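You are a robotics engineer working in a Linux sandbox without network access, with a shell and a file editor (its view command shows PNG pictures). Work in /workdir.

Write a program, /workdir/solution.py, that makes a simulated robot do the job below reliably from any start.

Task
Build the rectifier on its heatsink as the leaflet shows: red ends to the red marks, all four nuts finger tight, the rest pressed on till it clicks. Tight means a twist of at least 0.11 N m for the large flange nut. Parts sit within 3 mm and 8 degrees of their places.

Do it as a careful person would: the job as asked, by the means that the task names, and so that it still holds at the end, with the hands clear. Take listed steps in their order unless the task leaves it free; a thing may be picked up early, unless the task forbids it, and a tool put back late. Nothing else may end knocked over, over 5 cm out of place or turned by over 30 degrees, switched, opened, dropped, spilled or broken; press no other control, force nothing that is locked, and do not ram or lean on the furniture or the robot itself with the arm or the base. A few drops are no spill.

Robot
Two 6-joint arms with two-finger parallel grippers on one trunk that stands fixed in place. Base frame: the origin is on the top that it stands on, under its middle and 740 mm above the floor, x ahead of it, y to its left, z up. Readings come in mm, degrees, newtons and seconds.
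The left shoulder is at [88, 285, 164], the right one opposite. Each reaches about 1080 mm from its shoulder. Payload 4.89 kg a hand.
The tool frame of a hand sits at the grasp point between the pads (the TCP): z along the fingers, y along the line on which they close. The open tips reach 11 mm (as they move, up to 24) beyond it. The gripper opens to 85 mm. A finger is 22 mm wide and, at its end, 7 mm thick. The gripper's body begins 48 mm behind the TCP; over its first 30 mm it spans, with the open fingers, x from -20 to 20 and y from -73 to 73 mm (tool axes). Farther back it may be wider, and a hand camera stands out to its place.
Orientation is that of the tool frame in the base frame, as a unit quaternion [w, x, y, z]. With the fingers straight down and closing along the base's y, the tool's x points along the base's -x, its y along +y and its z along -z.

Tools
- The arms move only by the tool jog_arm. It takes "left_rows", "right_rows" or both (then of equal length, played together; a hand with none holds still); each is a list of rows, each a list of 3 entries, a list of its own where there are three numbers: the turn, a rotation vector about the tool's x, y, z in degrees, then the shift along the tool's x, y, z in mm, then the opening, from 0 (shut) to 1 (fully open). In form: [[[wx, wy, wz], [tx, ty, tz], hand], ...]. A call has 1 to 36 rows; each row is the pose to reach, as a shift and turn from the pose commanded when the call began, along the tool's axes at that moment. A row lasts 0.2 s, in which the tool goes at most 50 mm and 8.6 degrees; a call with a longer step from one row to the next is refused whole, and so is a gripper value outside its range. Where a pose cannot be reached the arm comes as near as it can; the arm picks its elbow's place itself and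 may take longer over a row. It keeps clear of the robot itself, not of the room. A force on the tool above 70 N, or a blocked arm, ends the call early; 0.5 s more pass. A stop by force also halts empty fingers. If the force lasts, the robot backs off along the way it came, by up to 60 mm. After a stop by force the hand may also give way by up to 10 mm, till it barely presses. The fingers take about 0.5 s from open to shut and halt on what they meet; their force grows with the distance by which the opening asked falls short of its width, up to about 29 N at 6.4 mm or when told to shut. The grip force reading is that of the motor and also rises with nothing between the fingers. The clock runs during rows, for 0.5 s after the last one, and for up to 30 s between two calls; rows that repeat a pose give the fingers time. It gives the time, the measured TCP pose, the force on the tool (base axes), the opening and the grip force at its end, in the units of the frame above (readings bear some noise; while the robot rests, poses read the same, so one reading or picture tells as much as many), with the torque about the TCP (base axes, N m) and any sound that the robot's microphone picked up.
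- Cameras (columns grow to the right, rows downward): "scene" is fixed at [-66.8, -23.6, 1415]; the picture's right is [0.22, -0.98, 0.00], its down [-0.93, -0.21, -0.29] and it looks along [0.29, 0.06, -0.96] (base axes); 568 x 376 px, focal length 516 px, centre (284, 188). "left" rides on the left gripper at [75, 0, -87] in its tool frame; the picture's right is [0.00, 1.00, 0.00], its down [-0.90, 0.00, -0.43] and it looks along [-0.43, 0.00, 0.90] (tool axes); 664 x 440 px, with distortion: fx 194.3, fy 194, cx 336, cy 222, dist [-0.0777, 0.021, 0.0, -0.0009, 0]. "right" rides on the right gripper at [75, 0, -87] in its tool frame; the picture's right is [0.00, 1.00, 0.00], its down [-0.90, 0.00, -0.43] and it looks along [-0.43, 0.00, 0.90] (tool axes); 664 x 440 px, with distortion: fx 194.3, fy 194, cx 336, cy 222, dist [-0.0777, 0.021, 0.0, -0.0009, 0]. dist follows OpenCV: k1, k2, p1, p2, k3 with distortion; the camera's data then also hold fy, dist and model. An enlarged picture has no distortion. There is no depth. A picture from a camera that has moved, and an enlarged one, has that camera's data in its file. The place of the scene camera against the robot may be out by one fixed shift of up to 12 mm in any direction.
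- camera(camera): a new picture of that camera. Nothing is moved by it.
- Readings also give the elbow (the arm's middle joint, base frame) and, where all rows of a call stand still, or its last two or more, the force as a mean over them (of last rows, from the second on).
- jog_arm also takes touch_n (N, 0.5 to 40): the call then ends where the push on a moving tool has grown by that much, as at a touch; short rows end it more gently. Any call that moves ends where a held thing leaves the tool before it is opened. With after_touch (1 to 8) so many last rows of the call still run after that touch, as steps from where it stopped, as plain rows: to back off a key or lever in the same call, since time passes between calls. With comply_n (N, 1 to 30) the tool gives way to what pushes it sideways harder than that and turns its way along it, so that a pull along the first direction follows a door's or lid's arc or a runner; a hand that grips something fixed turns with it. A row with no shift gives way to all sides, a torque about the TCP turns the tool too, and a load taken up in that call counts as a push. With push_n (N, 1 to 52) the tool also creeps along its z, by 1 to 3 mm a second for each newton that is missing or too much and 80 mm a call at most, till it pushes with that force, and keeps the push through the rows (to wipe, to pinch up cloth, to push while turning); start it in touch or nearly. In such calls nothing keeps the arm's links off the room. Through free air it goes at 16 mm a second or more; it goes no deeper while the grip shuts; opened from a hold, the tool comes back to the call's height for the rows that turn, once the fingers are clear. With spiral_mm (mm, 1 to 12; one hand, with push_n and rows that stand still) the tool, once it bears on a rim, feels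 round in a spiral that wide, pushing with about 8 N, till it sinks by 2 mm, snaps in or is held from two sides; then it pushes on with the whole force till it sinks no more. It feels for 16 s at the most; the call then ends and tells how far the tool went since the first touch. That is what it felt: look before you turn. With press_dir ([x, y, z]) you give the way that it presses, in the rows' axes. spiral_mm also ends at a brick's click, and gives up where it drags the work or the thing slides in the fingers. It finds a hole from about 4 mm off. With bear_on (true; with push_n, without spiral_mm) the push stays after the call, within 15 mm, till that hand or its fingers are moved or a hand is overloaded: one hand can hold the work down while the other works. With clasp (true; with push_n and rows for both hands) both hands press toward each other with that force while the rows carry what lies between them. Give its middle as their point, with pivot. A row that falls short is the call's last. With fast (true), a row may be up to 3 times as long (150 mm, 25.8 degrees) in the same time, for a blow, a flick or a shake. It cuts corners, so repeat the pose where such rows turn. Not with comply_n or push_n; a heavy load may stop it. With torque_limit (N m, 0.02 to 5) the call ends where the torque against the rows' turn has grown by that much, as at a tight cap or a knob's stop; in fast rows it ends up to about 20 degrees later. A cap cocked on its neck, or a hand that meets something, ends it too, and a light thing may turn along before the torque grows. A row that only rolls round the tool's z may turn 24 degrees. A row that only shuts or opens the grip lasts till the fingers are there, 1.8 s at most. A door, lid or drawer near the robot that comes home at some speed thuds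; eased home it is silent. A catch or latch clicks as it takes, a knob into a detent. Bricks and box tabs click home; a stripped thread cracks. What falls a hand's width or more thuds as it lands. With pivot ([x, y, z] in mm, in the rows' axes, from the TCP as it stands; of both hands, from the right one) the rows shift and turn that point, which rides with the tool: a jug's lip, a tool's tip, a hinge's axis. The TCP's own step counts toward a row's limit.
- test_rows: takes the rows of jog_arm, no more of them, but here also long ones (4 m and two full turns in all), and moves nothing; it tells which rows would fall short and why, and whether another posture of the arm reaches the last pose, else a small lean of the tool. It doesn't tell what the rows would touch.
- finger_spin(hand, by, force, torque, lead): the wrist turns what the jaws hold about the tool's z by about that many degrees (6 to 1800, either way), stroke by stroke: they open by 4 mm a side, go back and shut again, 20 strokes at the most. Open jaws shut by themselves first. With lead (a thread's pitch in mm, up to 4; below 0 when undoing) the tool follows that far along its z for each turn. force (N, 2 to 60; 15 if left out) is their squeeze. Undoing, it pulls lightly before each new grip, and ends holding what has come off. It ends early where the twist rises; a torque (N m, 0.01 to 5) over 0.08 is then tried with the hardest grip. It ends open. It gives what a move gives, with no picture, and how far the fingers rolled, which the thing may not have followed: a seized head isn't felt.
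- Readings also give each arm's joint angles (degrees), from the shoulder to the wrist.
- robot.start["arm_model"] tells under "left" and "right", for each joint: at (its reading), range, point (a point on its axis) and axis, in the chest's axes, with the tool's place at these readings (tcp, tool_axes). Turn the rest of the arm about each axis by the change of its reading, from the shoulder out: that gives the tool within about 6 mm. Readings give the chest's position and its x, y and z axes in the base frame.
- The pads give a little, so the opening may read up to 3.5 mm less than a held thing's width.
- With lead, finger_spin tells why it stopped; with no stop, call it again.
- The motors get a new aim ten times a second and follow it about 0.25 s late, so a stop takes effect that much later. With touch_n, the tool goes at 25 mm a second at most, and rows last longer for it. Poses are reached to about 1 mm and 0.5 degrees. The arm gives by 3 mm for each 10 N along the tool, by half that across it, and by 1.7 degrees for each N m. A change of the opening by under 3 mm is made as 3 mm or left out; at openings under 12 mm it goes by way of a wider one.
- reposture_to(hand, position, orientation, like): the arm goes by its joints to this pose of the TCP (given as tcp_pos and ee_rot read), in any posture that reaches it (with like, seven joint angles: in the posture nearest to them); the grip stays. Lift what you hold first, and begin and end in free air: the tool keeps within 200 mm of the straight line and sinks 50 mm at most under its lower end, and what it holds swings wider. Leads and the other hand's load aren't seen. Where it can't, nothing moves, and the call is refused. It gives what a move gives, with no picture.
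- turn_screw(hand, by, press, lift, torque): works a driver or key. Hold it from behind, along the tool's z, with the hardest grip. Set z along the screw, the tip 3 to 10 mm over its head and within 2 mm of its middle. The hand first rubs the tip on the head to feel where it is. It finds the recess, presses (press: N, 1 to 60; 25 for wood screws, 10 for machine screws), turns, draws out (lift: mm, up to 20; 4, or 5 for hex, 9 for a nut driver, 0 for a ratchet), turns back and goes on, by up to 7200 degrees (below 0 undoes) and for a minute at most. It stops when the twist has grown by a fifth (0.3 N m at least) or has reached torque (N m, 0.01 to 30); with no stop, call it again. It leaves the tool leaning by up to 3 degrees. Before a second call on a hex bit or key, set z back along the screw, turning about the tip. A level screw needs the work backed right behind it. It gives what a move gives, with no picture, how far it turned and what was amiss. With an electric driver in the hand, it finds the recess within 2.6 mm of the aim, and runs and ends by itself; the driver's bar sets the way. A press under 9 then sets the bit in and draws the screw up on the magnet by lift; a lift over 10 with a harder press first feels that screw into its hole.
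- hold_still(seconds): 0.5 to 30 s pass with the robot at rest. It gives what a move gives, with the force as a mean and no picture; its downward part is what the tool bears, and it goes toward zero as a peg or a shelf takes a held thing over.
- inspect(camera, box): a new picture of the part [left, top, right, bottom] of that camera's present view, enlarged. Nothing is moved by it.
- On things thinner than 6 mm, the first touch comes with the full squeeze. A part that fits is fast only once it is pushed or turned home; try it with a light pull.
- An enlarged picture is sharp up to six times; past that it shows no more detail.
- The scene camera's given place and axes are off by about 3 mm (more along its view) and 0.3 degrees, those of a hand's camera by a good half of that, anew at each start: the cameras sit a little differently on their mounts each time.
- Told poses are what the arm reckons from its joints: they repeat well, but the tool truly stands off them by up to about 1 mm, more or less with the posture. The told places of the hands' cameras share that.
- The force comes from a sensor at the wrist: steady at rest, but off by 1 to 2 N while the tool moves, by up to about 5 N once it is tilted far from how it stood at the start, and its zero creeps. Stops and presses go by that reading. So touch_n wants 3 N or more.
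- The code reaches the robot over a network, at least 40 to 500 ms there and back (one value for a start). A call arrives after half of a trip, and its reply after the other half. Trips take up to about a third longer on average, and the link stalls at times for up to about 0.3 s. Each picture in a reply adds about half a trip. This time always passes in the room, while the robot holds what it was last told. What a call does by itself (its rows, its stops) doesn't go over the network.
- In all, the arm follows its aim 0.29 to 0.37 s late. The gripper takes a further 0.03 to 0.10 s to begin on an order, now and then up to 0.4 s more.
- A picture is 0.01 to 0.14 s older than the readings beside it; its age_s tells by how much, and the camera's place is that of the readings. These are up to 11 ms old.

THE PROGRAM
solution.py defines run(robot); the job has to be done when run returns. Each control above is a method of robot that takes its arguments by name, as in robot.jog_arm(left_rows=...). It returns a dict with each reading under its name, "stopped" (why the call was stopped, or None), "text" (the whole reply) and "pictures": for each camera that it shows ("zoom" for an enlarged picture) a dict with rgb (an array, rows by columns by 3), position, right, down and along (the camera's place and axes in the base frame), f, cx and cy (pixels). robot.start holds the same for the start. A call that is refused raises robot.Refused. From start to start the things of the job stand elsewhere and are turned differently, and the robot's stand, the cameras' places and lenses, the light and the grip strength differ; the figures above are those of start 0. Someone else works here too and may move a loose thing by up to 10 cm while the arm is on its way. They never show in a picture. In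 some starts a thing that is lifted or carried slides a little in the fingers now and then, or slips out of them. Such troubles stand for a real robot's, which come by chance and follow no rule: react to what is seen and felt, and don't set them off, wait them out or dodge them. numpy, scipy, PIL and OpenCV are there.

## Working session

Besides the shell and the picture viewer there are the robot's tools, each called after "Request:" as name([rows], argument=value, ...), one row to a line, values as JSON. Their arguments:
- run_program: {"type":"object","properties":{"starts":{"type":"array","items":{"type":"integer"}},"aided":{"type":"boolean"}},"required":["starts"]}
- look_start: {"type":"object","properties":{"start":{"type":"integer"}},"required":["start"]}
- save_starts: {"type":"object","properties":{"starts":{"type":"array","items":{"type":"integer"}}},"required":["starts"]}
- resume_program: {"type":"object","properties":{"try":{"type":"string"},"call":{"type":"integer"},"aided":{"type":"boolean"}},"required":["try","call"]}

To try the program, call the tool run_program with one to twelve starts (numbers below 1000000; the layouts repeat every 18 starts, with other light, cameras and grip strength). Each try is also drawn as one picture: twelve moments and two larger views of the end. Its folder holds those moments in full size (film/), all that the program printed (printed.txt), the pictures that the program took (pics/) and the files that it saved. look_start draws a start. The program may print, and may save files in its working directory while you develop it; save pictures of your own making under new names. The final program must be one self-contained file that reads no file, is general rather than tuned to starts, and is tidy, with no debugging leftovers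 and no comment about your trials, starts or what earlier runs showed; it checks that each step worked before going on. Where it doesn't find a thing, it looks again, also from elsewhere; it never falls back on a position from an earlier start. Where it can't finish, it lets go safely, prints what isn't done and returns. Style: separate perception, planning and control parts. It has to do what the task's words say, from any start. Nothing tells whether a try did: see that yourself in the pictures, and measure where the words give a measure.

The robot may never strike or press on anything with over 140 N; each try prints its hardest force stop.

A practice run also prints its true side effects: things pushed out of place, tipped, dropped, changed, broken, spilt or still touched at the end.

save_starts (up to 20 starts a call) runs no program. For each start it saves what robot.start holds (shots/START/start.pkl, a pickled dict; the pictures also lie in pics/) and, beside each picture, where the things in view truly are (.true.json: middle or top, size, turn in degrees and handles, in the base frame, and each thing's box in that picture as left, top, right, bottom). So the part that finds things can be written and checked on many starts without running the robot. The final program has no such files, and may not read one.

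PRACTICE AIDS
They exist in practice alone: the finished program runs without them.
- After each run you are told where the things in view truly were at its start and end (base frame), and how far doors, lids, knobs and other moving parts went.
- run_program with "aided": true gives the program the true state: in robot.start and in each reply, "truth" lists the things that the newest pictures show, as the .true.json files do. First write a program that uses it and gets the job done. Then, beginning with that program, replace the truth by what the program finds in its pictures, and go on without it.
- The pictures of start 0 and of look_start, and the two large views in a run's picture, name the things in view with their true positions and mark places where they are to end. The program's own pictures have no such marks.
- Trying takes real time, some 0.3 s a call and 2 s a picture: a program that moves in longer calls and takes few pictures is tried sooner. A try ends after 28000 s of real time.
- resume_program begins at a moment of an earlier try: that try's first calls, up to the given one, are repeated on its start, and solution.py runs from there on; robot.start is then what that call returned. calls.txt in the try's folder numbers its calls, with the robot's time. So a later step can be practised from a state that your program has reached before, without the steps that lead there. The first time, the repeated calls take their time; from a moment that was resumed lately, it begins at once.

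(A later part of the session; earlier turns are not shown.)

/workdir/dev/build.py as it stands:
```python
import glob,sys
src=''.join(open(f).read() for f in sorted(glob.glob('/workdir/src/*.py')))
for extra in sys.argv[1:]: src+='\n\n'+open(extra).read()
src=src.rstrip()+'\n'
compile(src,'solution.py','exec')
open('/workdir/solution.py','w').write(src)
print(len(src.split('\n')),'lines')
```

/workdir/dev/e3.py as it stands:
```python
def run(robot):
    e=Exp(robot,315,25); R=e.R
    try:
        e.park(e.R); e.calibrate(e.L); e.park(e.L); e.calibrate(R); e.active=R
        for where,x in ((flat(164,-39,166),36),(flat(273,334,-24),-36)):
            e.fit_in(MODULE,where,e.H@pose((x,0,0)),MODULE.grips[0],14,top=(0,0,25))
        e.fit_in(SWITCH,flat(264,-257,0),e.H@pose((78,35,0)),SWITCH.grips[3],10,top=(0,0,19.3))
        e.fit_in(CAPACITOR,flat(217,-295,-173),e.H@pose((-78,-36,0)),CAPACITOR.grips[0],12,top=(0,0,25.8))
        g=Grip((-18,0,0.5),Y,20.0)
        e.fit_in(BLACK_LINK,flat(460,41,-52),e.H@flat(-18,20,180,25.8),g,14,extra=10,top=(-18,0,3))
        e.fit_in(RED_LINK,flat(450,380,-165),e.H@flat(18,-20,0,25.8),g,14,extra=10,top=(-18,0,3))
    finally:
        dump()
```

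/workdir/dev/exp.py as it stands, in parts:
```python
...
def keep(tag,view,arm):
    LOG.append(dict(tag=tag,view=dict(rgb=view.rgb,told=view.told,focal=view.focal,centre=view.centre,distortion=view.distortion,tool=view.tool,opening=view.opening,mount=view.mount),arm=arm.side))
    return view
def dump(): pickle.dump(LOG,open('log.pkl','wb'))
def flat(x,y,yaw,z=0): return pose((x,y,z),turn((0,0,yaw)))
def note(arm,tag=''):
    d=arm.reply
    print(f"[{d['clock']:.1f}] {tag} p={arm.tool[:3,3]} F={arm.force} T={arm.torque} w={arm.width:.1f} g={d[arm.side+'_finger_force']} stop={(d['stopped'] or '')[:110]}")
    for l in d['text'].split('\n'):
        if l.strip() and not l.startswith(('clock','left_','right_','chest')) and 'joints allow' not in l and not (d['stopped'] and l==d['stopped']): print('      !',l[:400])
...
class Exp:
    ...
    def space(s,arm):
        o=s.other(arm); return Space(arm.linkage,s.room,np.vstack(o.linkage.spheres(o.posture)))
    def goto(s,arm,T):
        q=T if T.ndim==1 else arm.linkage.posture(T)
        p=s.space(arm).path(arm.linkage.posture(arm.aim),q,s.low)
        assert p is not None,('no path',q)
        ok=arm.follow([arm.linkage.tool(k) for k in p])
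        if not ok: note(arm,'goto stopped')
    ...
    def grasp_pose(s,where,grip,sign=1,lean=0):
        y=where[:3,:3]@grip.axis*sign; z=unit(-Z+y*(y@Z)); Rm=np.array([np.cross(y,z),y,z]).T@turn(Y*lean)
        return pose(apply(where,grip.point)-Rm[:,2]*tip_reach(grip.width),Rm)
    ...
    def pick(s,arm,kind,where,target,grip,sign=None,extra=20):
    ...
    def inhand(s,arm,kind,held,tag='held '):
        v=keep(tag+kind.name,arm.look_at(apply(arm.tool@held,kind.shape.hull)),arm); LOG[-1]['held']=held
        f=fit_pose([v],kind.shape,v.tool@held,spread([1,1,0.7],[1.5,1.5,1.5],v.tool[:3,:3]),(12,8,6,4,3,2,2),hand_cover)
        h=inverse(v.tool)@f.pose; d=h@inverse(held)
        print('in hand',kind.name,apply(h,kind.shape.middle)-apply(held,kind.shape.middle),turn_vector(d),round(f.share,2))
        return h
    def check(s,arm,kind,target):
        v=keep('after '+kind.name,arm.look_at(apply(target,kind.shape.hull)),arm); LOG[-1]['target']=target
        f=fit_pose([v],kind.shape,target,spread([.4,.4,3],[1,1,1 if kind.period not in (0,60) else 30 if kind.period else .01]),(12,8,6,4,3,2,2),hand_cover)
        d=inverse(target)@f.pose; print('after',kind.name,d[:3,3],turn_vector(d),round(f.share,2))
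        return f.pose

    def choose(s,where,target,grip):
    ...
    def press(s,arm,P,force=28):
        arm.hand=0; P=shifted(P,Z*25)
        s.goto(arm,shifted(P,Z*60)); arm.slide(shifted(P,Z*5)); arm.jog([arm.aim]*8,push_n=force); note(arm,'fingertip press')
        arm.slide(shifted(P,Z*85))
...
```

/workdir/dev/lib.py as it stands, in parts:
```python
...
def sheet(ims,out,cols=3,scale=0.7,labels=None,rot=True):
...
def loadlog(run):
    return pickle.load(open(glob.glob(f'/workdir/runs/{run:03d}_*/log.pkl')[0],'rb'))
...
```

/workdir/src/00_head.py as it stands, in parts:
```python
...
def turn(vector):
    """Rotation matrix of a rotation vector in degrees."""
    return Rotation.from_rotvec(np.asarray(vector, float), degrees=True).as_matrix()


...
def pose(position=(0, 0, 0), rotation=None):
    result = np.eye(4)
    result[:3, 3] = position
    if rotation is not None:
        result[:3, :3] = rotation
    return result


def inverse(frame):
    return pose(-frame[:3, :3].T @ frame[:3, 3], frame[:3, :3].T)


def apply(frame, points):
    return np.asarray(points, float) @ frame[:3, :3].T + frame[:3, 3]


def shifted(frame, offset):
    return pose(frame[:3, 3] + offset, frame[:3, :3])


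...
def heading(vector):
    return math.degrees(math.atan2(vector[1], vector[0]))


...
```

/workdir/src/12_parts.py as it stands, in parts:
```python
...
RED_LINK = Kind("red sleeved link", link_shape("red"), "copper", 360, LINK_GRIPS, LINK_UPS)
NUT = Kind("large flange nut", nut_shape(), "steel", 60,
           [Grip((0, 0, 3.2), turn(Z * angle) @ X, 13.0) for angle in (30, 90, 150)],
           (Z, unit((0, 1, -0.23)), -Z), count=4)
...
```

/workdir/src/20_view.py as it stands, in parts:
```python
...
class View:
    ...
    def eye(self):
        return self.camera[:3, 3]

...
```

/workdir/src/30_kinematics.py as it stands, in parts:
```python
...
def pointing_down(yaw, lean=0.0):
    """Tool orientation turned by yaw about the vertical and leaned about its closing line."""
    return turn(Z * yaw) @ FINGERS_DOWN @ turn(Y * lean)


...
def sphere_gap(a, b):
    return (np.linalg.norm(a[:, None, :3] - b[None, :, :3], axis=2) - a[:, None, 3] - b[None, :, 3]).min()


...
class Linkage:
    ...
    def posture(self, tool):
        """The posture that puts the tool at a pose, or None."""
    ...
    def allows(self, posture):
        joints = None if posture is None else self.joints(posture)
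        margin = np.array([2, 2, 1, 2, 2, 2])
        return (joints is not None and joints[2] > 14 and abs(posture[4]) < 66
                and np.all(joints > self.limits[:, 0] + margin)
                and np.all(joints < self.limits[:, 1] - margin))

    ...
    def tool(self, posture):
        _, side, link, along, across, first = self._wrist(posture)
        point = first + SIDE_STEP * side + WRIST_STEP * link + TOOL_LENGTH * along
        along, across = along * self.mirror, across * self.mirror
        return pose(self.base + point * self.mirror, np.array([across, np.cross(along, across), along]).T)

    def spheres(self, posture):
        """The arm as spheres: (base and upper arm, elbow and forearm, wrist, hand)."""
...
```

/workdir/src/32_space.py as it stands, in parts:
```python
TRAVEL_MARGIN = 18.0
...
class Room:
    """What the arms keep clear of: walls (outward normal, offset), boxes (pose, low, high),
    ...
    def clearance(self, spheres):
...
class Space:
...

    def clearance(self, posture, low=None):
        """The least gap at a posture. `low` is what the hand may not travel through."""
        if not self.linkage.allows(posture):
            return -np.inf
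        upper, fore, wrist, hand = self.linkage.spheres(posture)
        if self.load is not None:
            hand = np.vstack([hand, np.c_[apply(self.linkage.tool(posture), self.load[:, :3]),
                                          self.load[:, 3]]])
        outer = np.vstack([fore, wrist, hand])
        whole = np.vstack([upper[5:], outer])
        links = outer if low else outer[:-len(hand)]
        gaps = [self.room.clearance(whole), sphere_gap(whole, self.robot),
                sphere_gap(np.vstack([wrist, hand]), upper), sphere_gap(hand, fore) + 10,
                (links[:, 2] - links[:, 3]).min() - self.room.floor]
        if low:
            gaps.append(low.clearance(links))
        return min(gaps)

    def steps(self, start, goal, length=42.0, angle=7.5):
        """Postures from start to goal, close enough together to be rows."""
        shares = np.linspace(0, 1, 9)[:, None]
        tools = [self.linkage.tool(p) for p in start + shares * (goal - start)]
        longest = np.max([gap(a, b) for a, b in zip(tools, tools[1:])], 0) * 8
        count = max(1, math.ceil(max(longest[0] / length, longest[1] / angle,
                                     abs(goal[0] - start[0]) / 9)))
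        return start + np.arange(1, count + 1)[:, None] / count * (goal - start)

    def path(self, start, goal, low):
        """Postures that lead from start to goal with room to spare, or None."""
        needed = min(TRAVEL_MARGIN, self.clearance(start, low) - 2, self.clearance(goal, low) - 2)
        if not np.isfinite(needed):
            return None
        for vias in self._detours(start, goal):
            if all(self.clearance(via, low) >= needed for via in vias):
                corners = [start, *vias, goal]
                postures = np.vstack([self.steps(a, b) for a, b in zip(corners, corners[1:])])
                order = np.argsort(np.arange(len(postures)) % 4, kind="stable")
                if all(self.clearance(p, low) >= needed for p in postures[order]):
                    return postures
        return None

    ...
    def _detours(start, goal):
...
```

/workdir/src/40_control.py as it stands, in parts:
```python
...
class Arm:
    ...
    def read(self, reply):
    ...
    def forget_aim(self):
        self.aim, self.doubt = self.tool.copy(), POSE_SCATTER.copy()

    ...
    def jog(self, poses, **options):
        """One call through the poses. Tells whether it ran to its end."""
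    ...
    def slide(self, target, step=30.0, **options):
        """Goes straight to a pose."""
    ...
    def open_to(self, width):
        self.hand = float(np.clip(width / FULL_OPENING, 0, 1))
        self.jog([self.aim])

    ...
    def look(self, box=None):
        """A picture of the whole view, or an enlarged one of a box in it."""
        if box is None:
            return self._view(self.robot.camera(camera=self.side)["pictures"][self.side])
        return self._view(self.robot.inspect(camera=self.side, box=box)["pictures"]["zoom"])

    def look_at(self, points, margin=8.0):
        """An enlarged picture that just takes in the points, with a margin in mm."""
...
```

View /workdir/v/a.png

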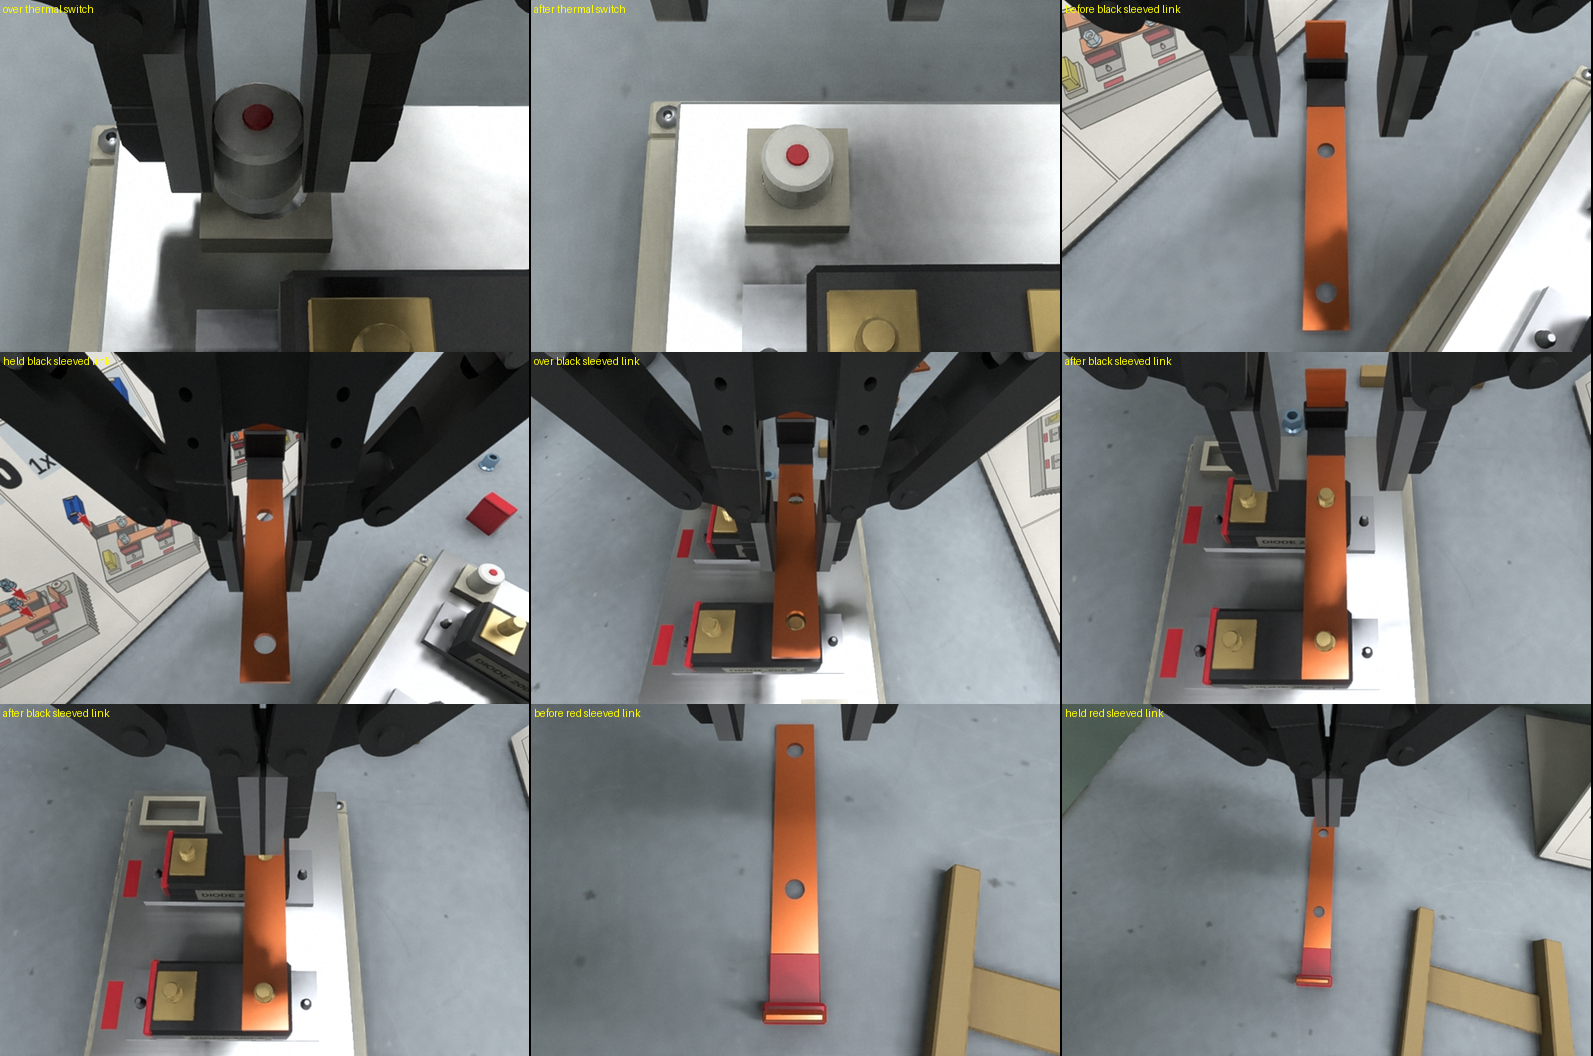

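```bash
cd /workdir && cat >> dev/exp.py <<'EOF'
    def nut(s,where,x,y):
        print('===== nut')
        target=s.H@pose((x,y,28.8)); grip=NUT.grips[0]
        arm=s.active; best=None
        for g in NUT.grips:
            for sign in (1,-1):
                G=s.grasp_pose(where,g,sign); q=arm.linkage.posture(G)
                c=min(s.space(arm).clearance(q),30)-abs(q[5])/20
                if best is None or c>best[0]: best=(c,g,sign)
        held=s.pick(arm,NUT,where,target,best[1],best[2],extra=16)
        Rm=pointing_down(0); p=target[:3,3]-Rm@held[:3,3]; P=pose(p,Rm)
        s.goto(arm,shifted(P,Z*90)); arm.slide(shifted(P,Z*12)); note(arm,'above')
        keep('over '+NUT.name,arm.look_at(apply(target,NUT.shape.hull),20),arm)
        arm.slide(P,step=1.5,touch_n=3); note(arm,'touch'); print('   off',(inverse(target)@arm.tool@held)[:3,3])
        arm.jog([arm.aim]*4,push_n=4); note(arm,'push'); print('   off',(inverse(target)@arm.tool@held)[:3,3])
        keep('on '+NUT.name,arm.look_at(apply(target,NUT.shape.hull),10),arm)
        for k in range(4):
            arm.read(s.robot.finger_spin(hand=arm.side,by=1800,force=15,torque=0.2,lead=1.25)); note(arm,'spin'); print('   off',(inverse(target)@arm.tool@held)[:3,3],heading(arm.tool[:3,0]),arm.reply['stopped'])
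            arm.forget_aim(); arm.hand=arm.width/85
            keep('spun '+NUT.name,arm.look_at(apply(target,NUT.shape.hull),10),arm)
            if arm.reply['stopped']: break
        arm.slide(shifted(arm.aim,Z*88)); s.check(arm,NUT,target)
EOF
cat > dev/e4.py <<'EOF'
def run(robot):
    e=Exp(robot,315,25); R=e.R; L=e.L
    L.mount=pose([-0.49, -1.29, -1.42],turn([0.031, -0.062, 0.084])); R.mount=pose([-0.87, 0.8, -0.33],turn([-0.065, -0.105, -0.241]))
    e.H=pose([314.88, 25.16, 45.8],turn([0,0,-89.9])); e.active=L
    try:
        kind=RED_LINK; where=flat(450,380,-165); target=e.H@flat(18,-20,0,25.8); grip=kind.grips[0]
        arm,sign=e.choose(where,target,grip)
        held=e.pick(arm,kind,where,target,grip,sign,extra=14)
        P=target@inverse(held)
        e.goto(arm,shifted(P,Z*90)); arm.slide(shifted(P,Z*15)); note(arm,'above')
        keep('over '+kind.name,arm.look_at(apply(target,kind.shape.hull),20),arm)
        held=e.inhand(arm,kind,held); P=target@inverse(held); arm.slide(shifted(P,Z*14))
        arm.slide(shifted(P,-Z*2),step=2,touch_n=4); note(arm,'touch'); print('   off',(inverse(target)@arm.tool@held)[:3,3])
        held=e.inhand(arm,kind,held)
        arm.open_to(15); note(arm,'open')
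        arm.slide(shifted(arm.aim,Z*88)); e.check(arm,kind,target)
        e.press(arm,pose(apply(target,(-18,0,3)),pointing_down(90))); e.check(arm,kind,target)
        e.nut(flat(308,171,85),36,-20)
        e.nut(flat(476,-224,20),-36,-20)
    finally:
        dump()
EOF
python3 dev/build.py dev/exp.py dev/e4.py
```

```text
1068 lines
```

Request:
resume_program(try="013_start1", call=101)

```text
start 1: the program ran to its end; ended at 614 s after 67 calls; force stops 0; side effects: none; picture: runs/014_start1/film.png
truly, at the start (base frame, mm): red sleeved link middle [450.0, 380.0, 21.0], turned -165.0 degrees; black sleeved link middle [460.0, 41.0, 21.0], turned -52.0 degrees; diode module middle [164.0, -39.0, 18.0], turned 166.0 degrees; large flange nut middle [316.0, -302.0, 6.0], turned 135.0 degrees; large flange nut middle [383.0, -271.0, 6.0], turned 64.0 degrees; diode module middle [273.0, 334.0, 18.0], turned -24.0 degrees; large flange nut middle [308.0, 171.0, 6.0], turned 85.0 degrees; large flange nut middle [476.0, -224.0, 6.0], turned 20.0 degrees; terminal boot middle [357.0, -179.0, 14.0], turned -108.0 degrees; current sensor middle [159.0, -273.0, 9.0], turned -101.0 degrees; thermal switch middle [264.0, -257.0, 10.0], turned -146.0 degrees; snubber capacitor middle [217.0, -295.0, 13.0], turned -173.0 degrees; leaflet middle [629.0, 3.0, 133.0], turned -90.0 degrees; link rest middle [410.0, 260.0, 7.0], turned -90.0 degrees; finned heatsink middle [315.0, 25.0, 33.0], turned -90.0 degrees
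truly, at the end (base frame, mm): red sleeved link middle [295.0, 8.0, 93.0], turned -90.0 degrees; black sleeved link middle [335.0, 44.0, 93.0], turned 91.0 degrees; diode module middle [315.0, -11.0, 64.0], turned -90.0 degrees; large flange nut middle [316.0, -302.0, 6.0], turned 135.0 degrees; large flange nut middle [383.0, -271.0, 6.0], turned 64.0 degrees; diode module middle [315.0, 61.0, 64.0], turned -90.0 degrees; large flange nut middle [295.0, -11.0, 81.0], turned -119.0 degrees; large flange nut middle [295.0, 62.0, 81.0], turned -177.0 degrees; terminal boot middle [357.0, -179.0, 14.0], turned -108.0 degrees; current sensor middle [159.0, -273.0, 9.0], turned -101.0 degrees; thermal switch middle [350.0, -53.0, 56.0], turned 124.0 degrees; snubber capacitor middle [217.0, -295.0, 13.0], turned -173.0 degrees; finned heatsink middle [315.0, 25.0, 33.0], turned -90.0 degrees; link rest middle [410.0, 260.0, 7.0], turned -90.0 degrees; leaflet middle [629.0, 3.0, 133.0], turned -90.0 degrees
-10.4 105.8] F=[0.4 0.2 0. ] T=[-0.03  0.05  0.  ] w=24.1 g=0.0 stop=
      ! fingers rolled: 1100.0
      ! strokes: 7
   off [-0.46 -0.33  3.44] -19.70162652954408 None
[407.4] spin p=[294.4 -10.8 102.6] F=[ 1.  -0.2  0.1] T=[ 0.03  0.14 -0.01] w=24.1 g=0.0 stop=
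      ! fingers rolled: 900.0
      ! strokes: 6
   off [-0.37 -0.77  0.24] -19.112356069703196 None
[442.0] spin p=[294.6 -10.3 102.3] F=[0.5 0.4 0.8] T=[-0.04  0.05 -0.01] w=23.4 g=0.1 stop=the twist at the wrist rose to the torque asked for
      ! fingers rolled: 181.0
      ! strokes: 4
      ! stopped: the twist at the wrist rose to the torque asked for
   off [-0.57 -1.01 -0.06] 147.36559183272212 the twist at the wrist rose to the torque asked for
after large flange nut [ 0.03 -0.14 -1.48] [-0.01 -0.04 -2.07] 0.62
===== nut
fit large flange nut [ 475.65 -224.12   -0.02] [-0.01 -0.01 19.72] 0.87
[451.2] down p=[ 475.6 -224.2   28.3] F=[0.7 0.4 0.7] T=[-0.05  0.09 -0.01] w=28.3 g=0.1 stop=
[452.8] shut p=[ 475.6 -224.2   28.5] F=[ 0.7 -0.1  0.7] T=[ 0.03  0.08 -0.01] w=14.7 g=28.2 stop=
[454.6] lift p=[ 475.6 -224.   128.1] F=[ 0.3  0.1 -0.2] T=[ 0.    0.04 -0.01] w=14.7 g=28.0 stop=
in hand large flange nut [ 0.16 -0.47  0.19] [ 0.39 -0.11 -0.18] 0.91
[459.5] above p=[295.3  61.6 115.5] F=[0.3 0.5 0.4] T=[-0.07  0.02 -0.01] w=14.7 g=27.9 stop=
[462.0] touch p=[295.   61.3 110.6] F=[0.2 0.4 0.5] T=[ 0.02  0.09 -0.02] w=14.7 g=28.0 stop=stopped in row 5 (left hand): the force on the tool changed by as much as was asked; the commanded pose now li
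   off [0.04 0.17 7.29]
[463.8] push p=[295.   61.3 110.5] F=[0.  1.  3.1] T=[-0.04  0.11 -0.03] w=14.7 g=27.7 stop=
   off [0.04 0.17 7.19]
[527.2] spin p=[295.1  61.8 105.9] F=[ 0.   0.9 -0.3] T=[-0.13 -0.01 -0.01] w=22.8 g=0.0 stop=
      ! fingers rolled: 1090.0
      ! strokes: 7
   off [-0.59  0.32  2.59] -10.099460503094647 None
[587.8] spin p=[294.9  61.8 101.9] F=[ 0.2  0.2 -0.1] T=[-0.02  0.01  0.  ] w=24.1 g=0.0 stop=
      ! fingers rolled: 900.0
      ! strokes: 6
   off [-0.76  0.14 -1.41] -9.870757613567516 None
[610.9] spin p=[294.4  62.  101.6] F=[ 0.3  0.9 -0.6] T=[-0.13  0.02 -0.01] w=23.1 g=0.0 stop=the twist at the wrist rose to the torque asked for
      ! fingers rolled: 61.0
      ! strokes: 3
      ! stopped: the twist at the wrist rose to the torque asked for
   off [-0.56 -1.03 -1.71] 90.65275491992665 the twist at the wrist rose to the torque asked for
after large flange nut [-0.27 -0.39 -1.33] [ -0.07   0.18 -13.17] 0.6
```

```bash
cd /workdir && cat runs/014_start1/printed.txt | cut -c1-400 | head -50
```

```text
fit red sleeved link [450.01 380.67  -0.03] [  -0.15   -0.03 -165.08] 0.83
[235.0] down p=[385.6 363.4  45.4] F=[-0.1  0.2  0.6] T=[-0.02 -0.01 -0.01] w=16.8 g=0.0 stop=
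[236.4] shut p=[385.6 363.4  45.4] F=[ 0.3 -0.1  0.9] T=[ 0.03 -0.01 -0.03] w=2.8 g=23.3 stop=
[238.2] lift p=[385.1 363.5 145.1] F=[ 0.5  0.5 -1.5] T=[-0.06  0.11 -0.02] w=2.8 g=23.3 stop=
in hand red sleeved link [-0.06 -0.26  0.08] [-0.1   0.11 -0.25] 0.94
[244.1] above p=[295.5 -59.3 132. ] F=[-0.1  0.5 -0.5] T=[-0.1  -0.02 -0.01] w=2.8 g=23.3 stop=
in hand red sleeved link [-0.12  0.31  0.26] [ 0.17 -0.21  0.05] 0.92
[249.0] touch p=[295.2 -59.7 117. ] F=[-0.7 -1.1  2.4] T=[ 0.16 -0.06  0.01] w=2.8 g=23.1 stop=
   off [-0.22  0.32  0.12]
in hand red sleeved link [ 0.06  0.1  -0.17] [-0.43 -0.3  -0.06] 0.84
[250.9] open p=[295.3 -59.5 114.8] F=[ 0.2 -0.1  0.3] T=[0.01 0.03 0.  ] w=14.7 g=0.1 stop=
after red sleeved link [-0.46  0.55  0.57] [ 0.33 -0.09 -0.04] 0.83
[260.7] fingertip press p=[294.7  24.9  98. ] F=[-5.4  6.4 29.4] T=[ 0.15  0.29 -0.01] w=0.0 g=17.6 stop=
after red sleeved link [-0.86  1.02 -0.35] [0.99 0.77 0.01] 0.81
===== nut
fit large flange nut [307.16 170.96  -0.02] [-0.03  0.01 85.21] 0.92
[271.9] down p=[307.4 170.6  28.5] F=[0.8 0.4 0.1] T=[-0.06  0.09  0.01] w=28.7 g=0.0 stop=
[273.3] shut p=[307.3 170.9  28. ] F=[0.6 0.4 0.1] T=[-0.06  0.09  0.  ] w=14.7 g=27.7 stop=
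[275.1] lift p=[306.8 171.  128.4] F=[0.2 0.2 0. ] T=[-0.02  0.02 -0.02] w=14.7 g=27.5 stop=
in hand large flange nut [-0.14 -0.09 -0.26] [ 0.1  -0.23  0.09] 0.92
[279.8] above p=[295.3 -10.5 114.5] F=[ 0.5 -0.4  0.7] T=[0.06 0.06 0.  ] w=14.7 g=27.6 stop=
[282.1] touch p=[294.9 -10.6 109.9] F=[0.  0.5 0.8] T=[-0.07  0.01 -0.01] w=14.7 g=28.1 stop=stopped in row 5 (left hand): the force on the tool changed by as much as was asked; the commanded pose now li
   off [-0.29 -0.08  7.54]
[283.9] push p=[294.9 -10.6 109.9] F=[-0.6  0.9  2.9] T=[-0.03 -0.01 -0.01] w=14.7 g=27.6 stop=
   off [-0.29 -0.08  7.54]
[346.8] spin p=[295.  -10.4 105.8] F=[0.4 0.2 0. ] T=[-0.03  0.05  0.  ] w=24.1 g=0.0 stop=
      ! fingers rolled: 1100.0
      ! strokes: 7
   off [-0.46 -0.33  3.44] -19.70162652954408 None
[407.4] spin p=[294.4 -10.8 102.6] F=[ 1.  -0.2  0.1] T=[ 0.03  0.14 -0.01] w=24.1 g=0.0 stop=
      ! fingers rolled: 900.0
      ! strokes: 6
   off [-0.37 -0.77  0.24] -19.112356069703196 None
[442.0] spin p=[294.6 -10.3 102.3] F=[0.5 0.4 0.8] T=[-0.04  0.05 -0.01] w=23.4 g=0.1 stop=the twist at the wrist rose to the torque asked for
      ! fingers rolled: 181.0
      ! strokes: 4
      ! stopped: the twist at the wrist rose to the torque asked for
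   off [-0.57 -1.01 -0.06] 147.36559183272212 the twist at the wrist rose to the torque asked for
after large flange nut [ 0.03 -0.14 -1.48] [-0.01 -0.04 -2.07] 0.62
===== nut
fit large flange nut [ 475.65 -224.12   -0.02] [-0.01 -0.01 19.72] 0.87
[451.2] down p=[ 475.6 -224.2   28.3] F=[0.7 0.4 0.7] T=[-0.05  0.09 -0.01] w=28.3 g=0.1 stop=
[452.8] shut p=[ 475.6 -224.2   28.5] F=[ 0.7 -0.1  0.7] T=[ 0.03  0.08 -0.01] w=14.7 g=28.2 stop=
[454.6] lift p=[ 475.6 -224.   128.1] F=[ 0.3  0.1 -0.2] T=[ 0.    0.04 -0.01] w=14.7 g=28.0 stop=
in hand large flange nut [ 0.16 -0.47  0.19] [ 0.39 -0.11 -0.18] 0.91
[459.5] above p=[295.3  61.6 115.5] F=[0.3 0.5 0.4] T=[-0.07  0.02 -0.01] w=14.7 g=27.9 stop=
[462.0] touch p=[295.   61.3 110.6] F=[0.2 0.4 0.5] T=[ 0.02  0.09 -0.02] w=14.7 g=28.0 stop=stopped in row 5 (left hand): the force on the tool changed by as much as was asked; the commanded pose now li
   off [0.04 0.17 7.29]
[463.8] push p=[295.   61.3 110.5] F=[0.  1.  3.1] T=[-0.04  0.11 -0.03] w=14.7 g=27.7 stop=
   off [0.04 0.17 7.19]
```

```bash
cd /workdir; ls -la --time-style=full-iso runs/01[0-4]*/solution.py runs/01[0-4]*/film.png dev/e4.py dev/e3.py | awk '{print $7,$9}'; python3 - <<'EOF'
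exec(open('/workdir/dev/lib.py').read())
L=loadlog(14)
idx=[i for i,e in enumerate(L) if 'nut' in e['tag']][:8]+[2]
sheet([L[i]['view']['rgb'] for i in idx],'a.png',cols=3,scale=0.8,labels=[L[i]['tag'] for i in idx])
EOF
```

```text
07:08:55.678486966 dev/e3.py
07:15:01.683083041 dev/e4.py
00:00:00.000000000 runs/010_start1/film.png
06:58:15.791756039 runs/010_start1/solution.py
00:00:00.000000000 runs/011_start1/film.png
07:03:03.551650074 runs/011_start1/solution.py
00:00:00.000000000 runs/012_start1/film.png
07:06:14.862336884 runs/012_start1/solution.py
00:00:00.000000000 runs/013_start1/film.png
07:09:13.135105940 runs/013_start1/solution.py
00:00:00.000000000 runs/014_start1/film.png
07:15:14.856470608 runs/014_start1/solution.py
```

View /workdir/v/a.png

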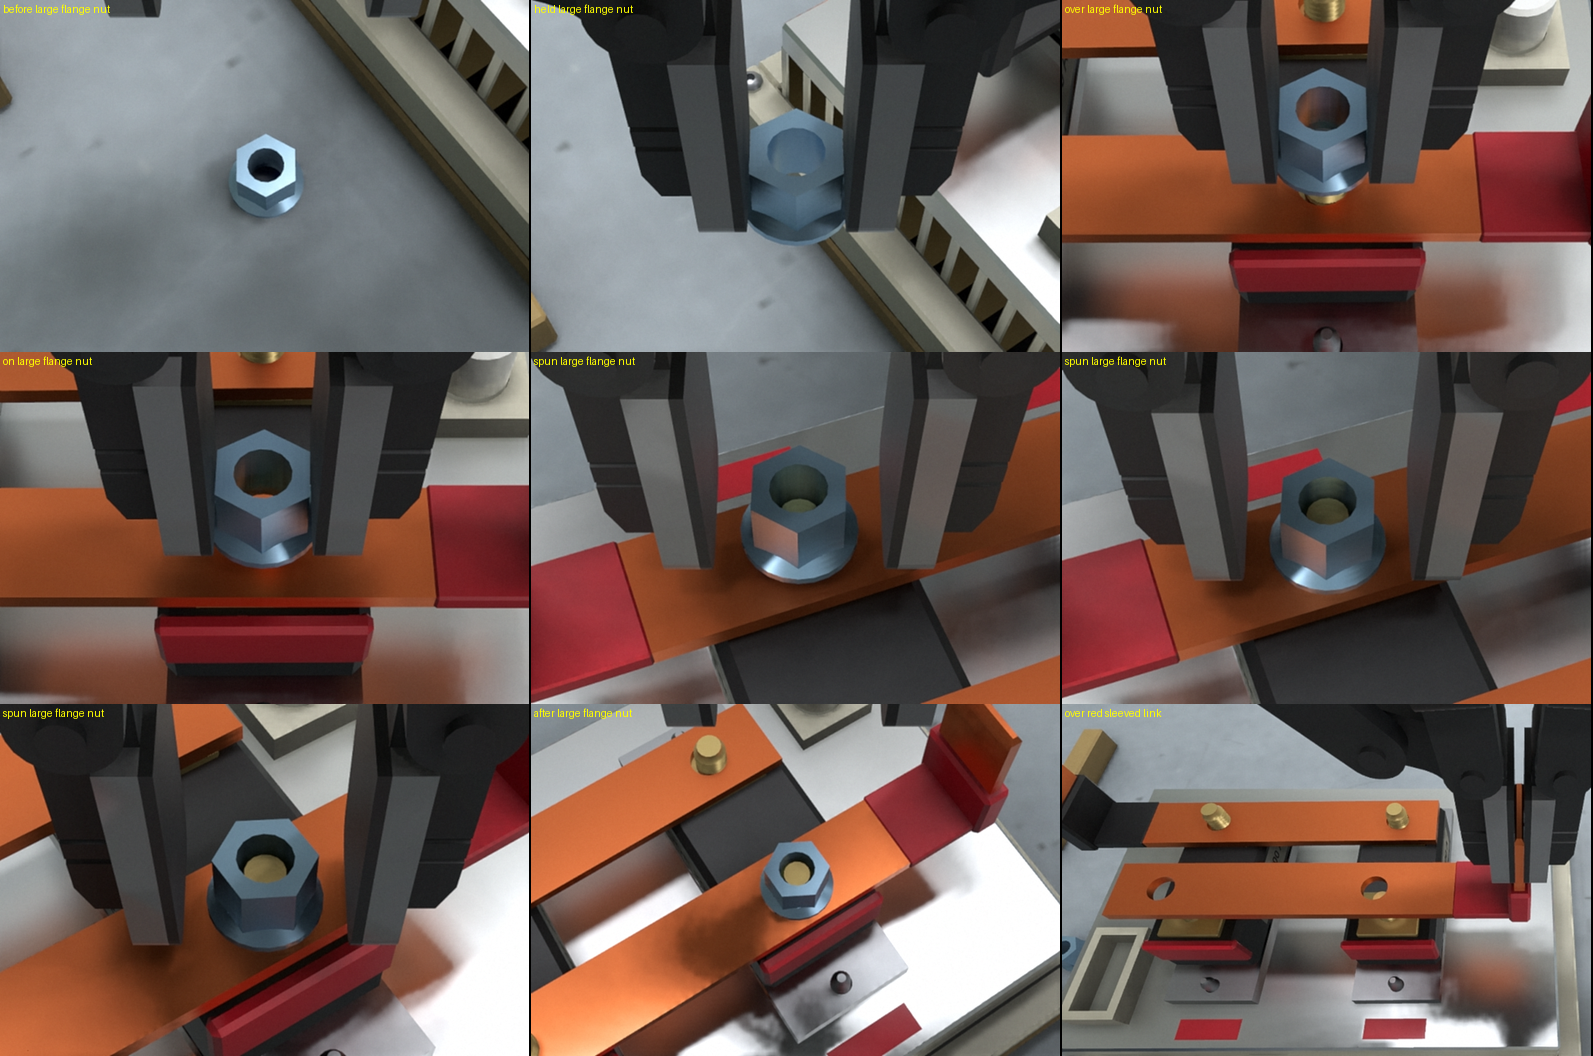

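```bash
cd /workdir && python3 - <<'EOF'
s=open('src/32_space.py').read()
a=s.index('    def clearance(self, posture, low=None):'); b=s.index('    def steps(')
s=s[:a]+'''    def gaps(self, posture, low=None):
        """The gaps of a posture to the room, the robot and the floor. With `low`, a room for
        travelling, the hand and its load keep over the floor and clear of that too."""
        if not self.linkage.allows(posture):
            return np.full(6, -np.inf)
        upper, fore, wrist, hand = self.linkage.spheres(posture)
        if self.load is not None:
            hand = np.vstack([hand, np.c_[apply(self.linkage.tool(posture), self.load[:, :3]),
                                          self.load[:, 3]]])
        outer = np.vstack([fore, wrist, hand])
        whole = np.vstack([upper[5:], outer])
        hanging = outer if low else outer[:-len(hand)]
        return np.array([self.room.clearance(whole), sphere_gap(whole, self.robot),
                         sphere_gap(np.vstack([wrist, hand]), upper), sphere_gap(hand, fore) + 10,
                         (hanging[:, 2] - hanging[:, 3]).min() - self.room.floor,
                         low.clearance(hanging) if low else 1e3])

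    def clearance(self, posture, low=None):
        return self.gaps(posture, low).min()

'''+s[b:]
s=s.replace('''        needed = min(TRAVEL_MARGIN, self.clearance(start, low) - 2, self.clearance(goal, low) - 2)
        if not np.isfinite(needed):
            return None
        for vias in self._detours(start, goal):
            if all(self.clearance(via, low) >= needed for via in vias):''','''        needed = np.minimum(TRAVEL_MARGIN, np.minimum(self.gaps(start, low), self.gaps(goal, low)) - 2)
        if not np.isfinite(needed).all():
            return None
        for vias in self._detours(start, goal):
            if all((self.gaps(via, low) >= needed).all() for via in vias):''')
s=s.replace("if all(self.clearance(p, low) >= needed for p in postures[order]):","if all((self.gaps(p, low) >= needed).all() for p in postures[order]):")
open('src/32_space.py','w').write(s)
EOF
cat > dev/e5.py <<'EOF'
def run(robot):
    e=Exp(robot,265,0)
    e.room=Room([(X,540),(Y,650),(-Y,650)],[(np.eye(4),(-600,200,-700),(-100,900,310))]); e.low=Room([(X,900)],[(np.eye(4),(380,-900,-50),(900,900,270))])
    try:
        for arm,y in ((e.R,-130),(e.L,330)):
            arm.hand=1; e.goto(arm,pose((275,y,390),pointing_down(0))); note(arm,'there')
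        for arm,y in ((e.R,-130),(e.L,330)):
            keep('raw',arm.look(),arm)
            for xs in ((-10,265),(265,560)):
                for k in (-1,0,1):
                    keep('tile',arm.look_at([(x,y+k*267+d,0) for x in xs for d in (-134,134)],6),arm)
    finally:
        dump()
EOF
python3 dev/build.py dev/exp.py dev/e5.py
```

```text
1062 lines
```

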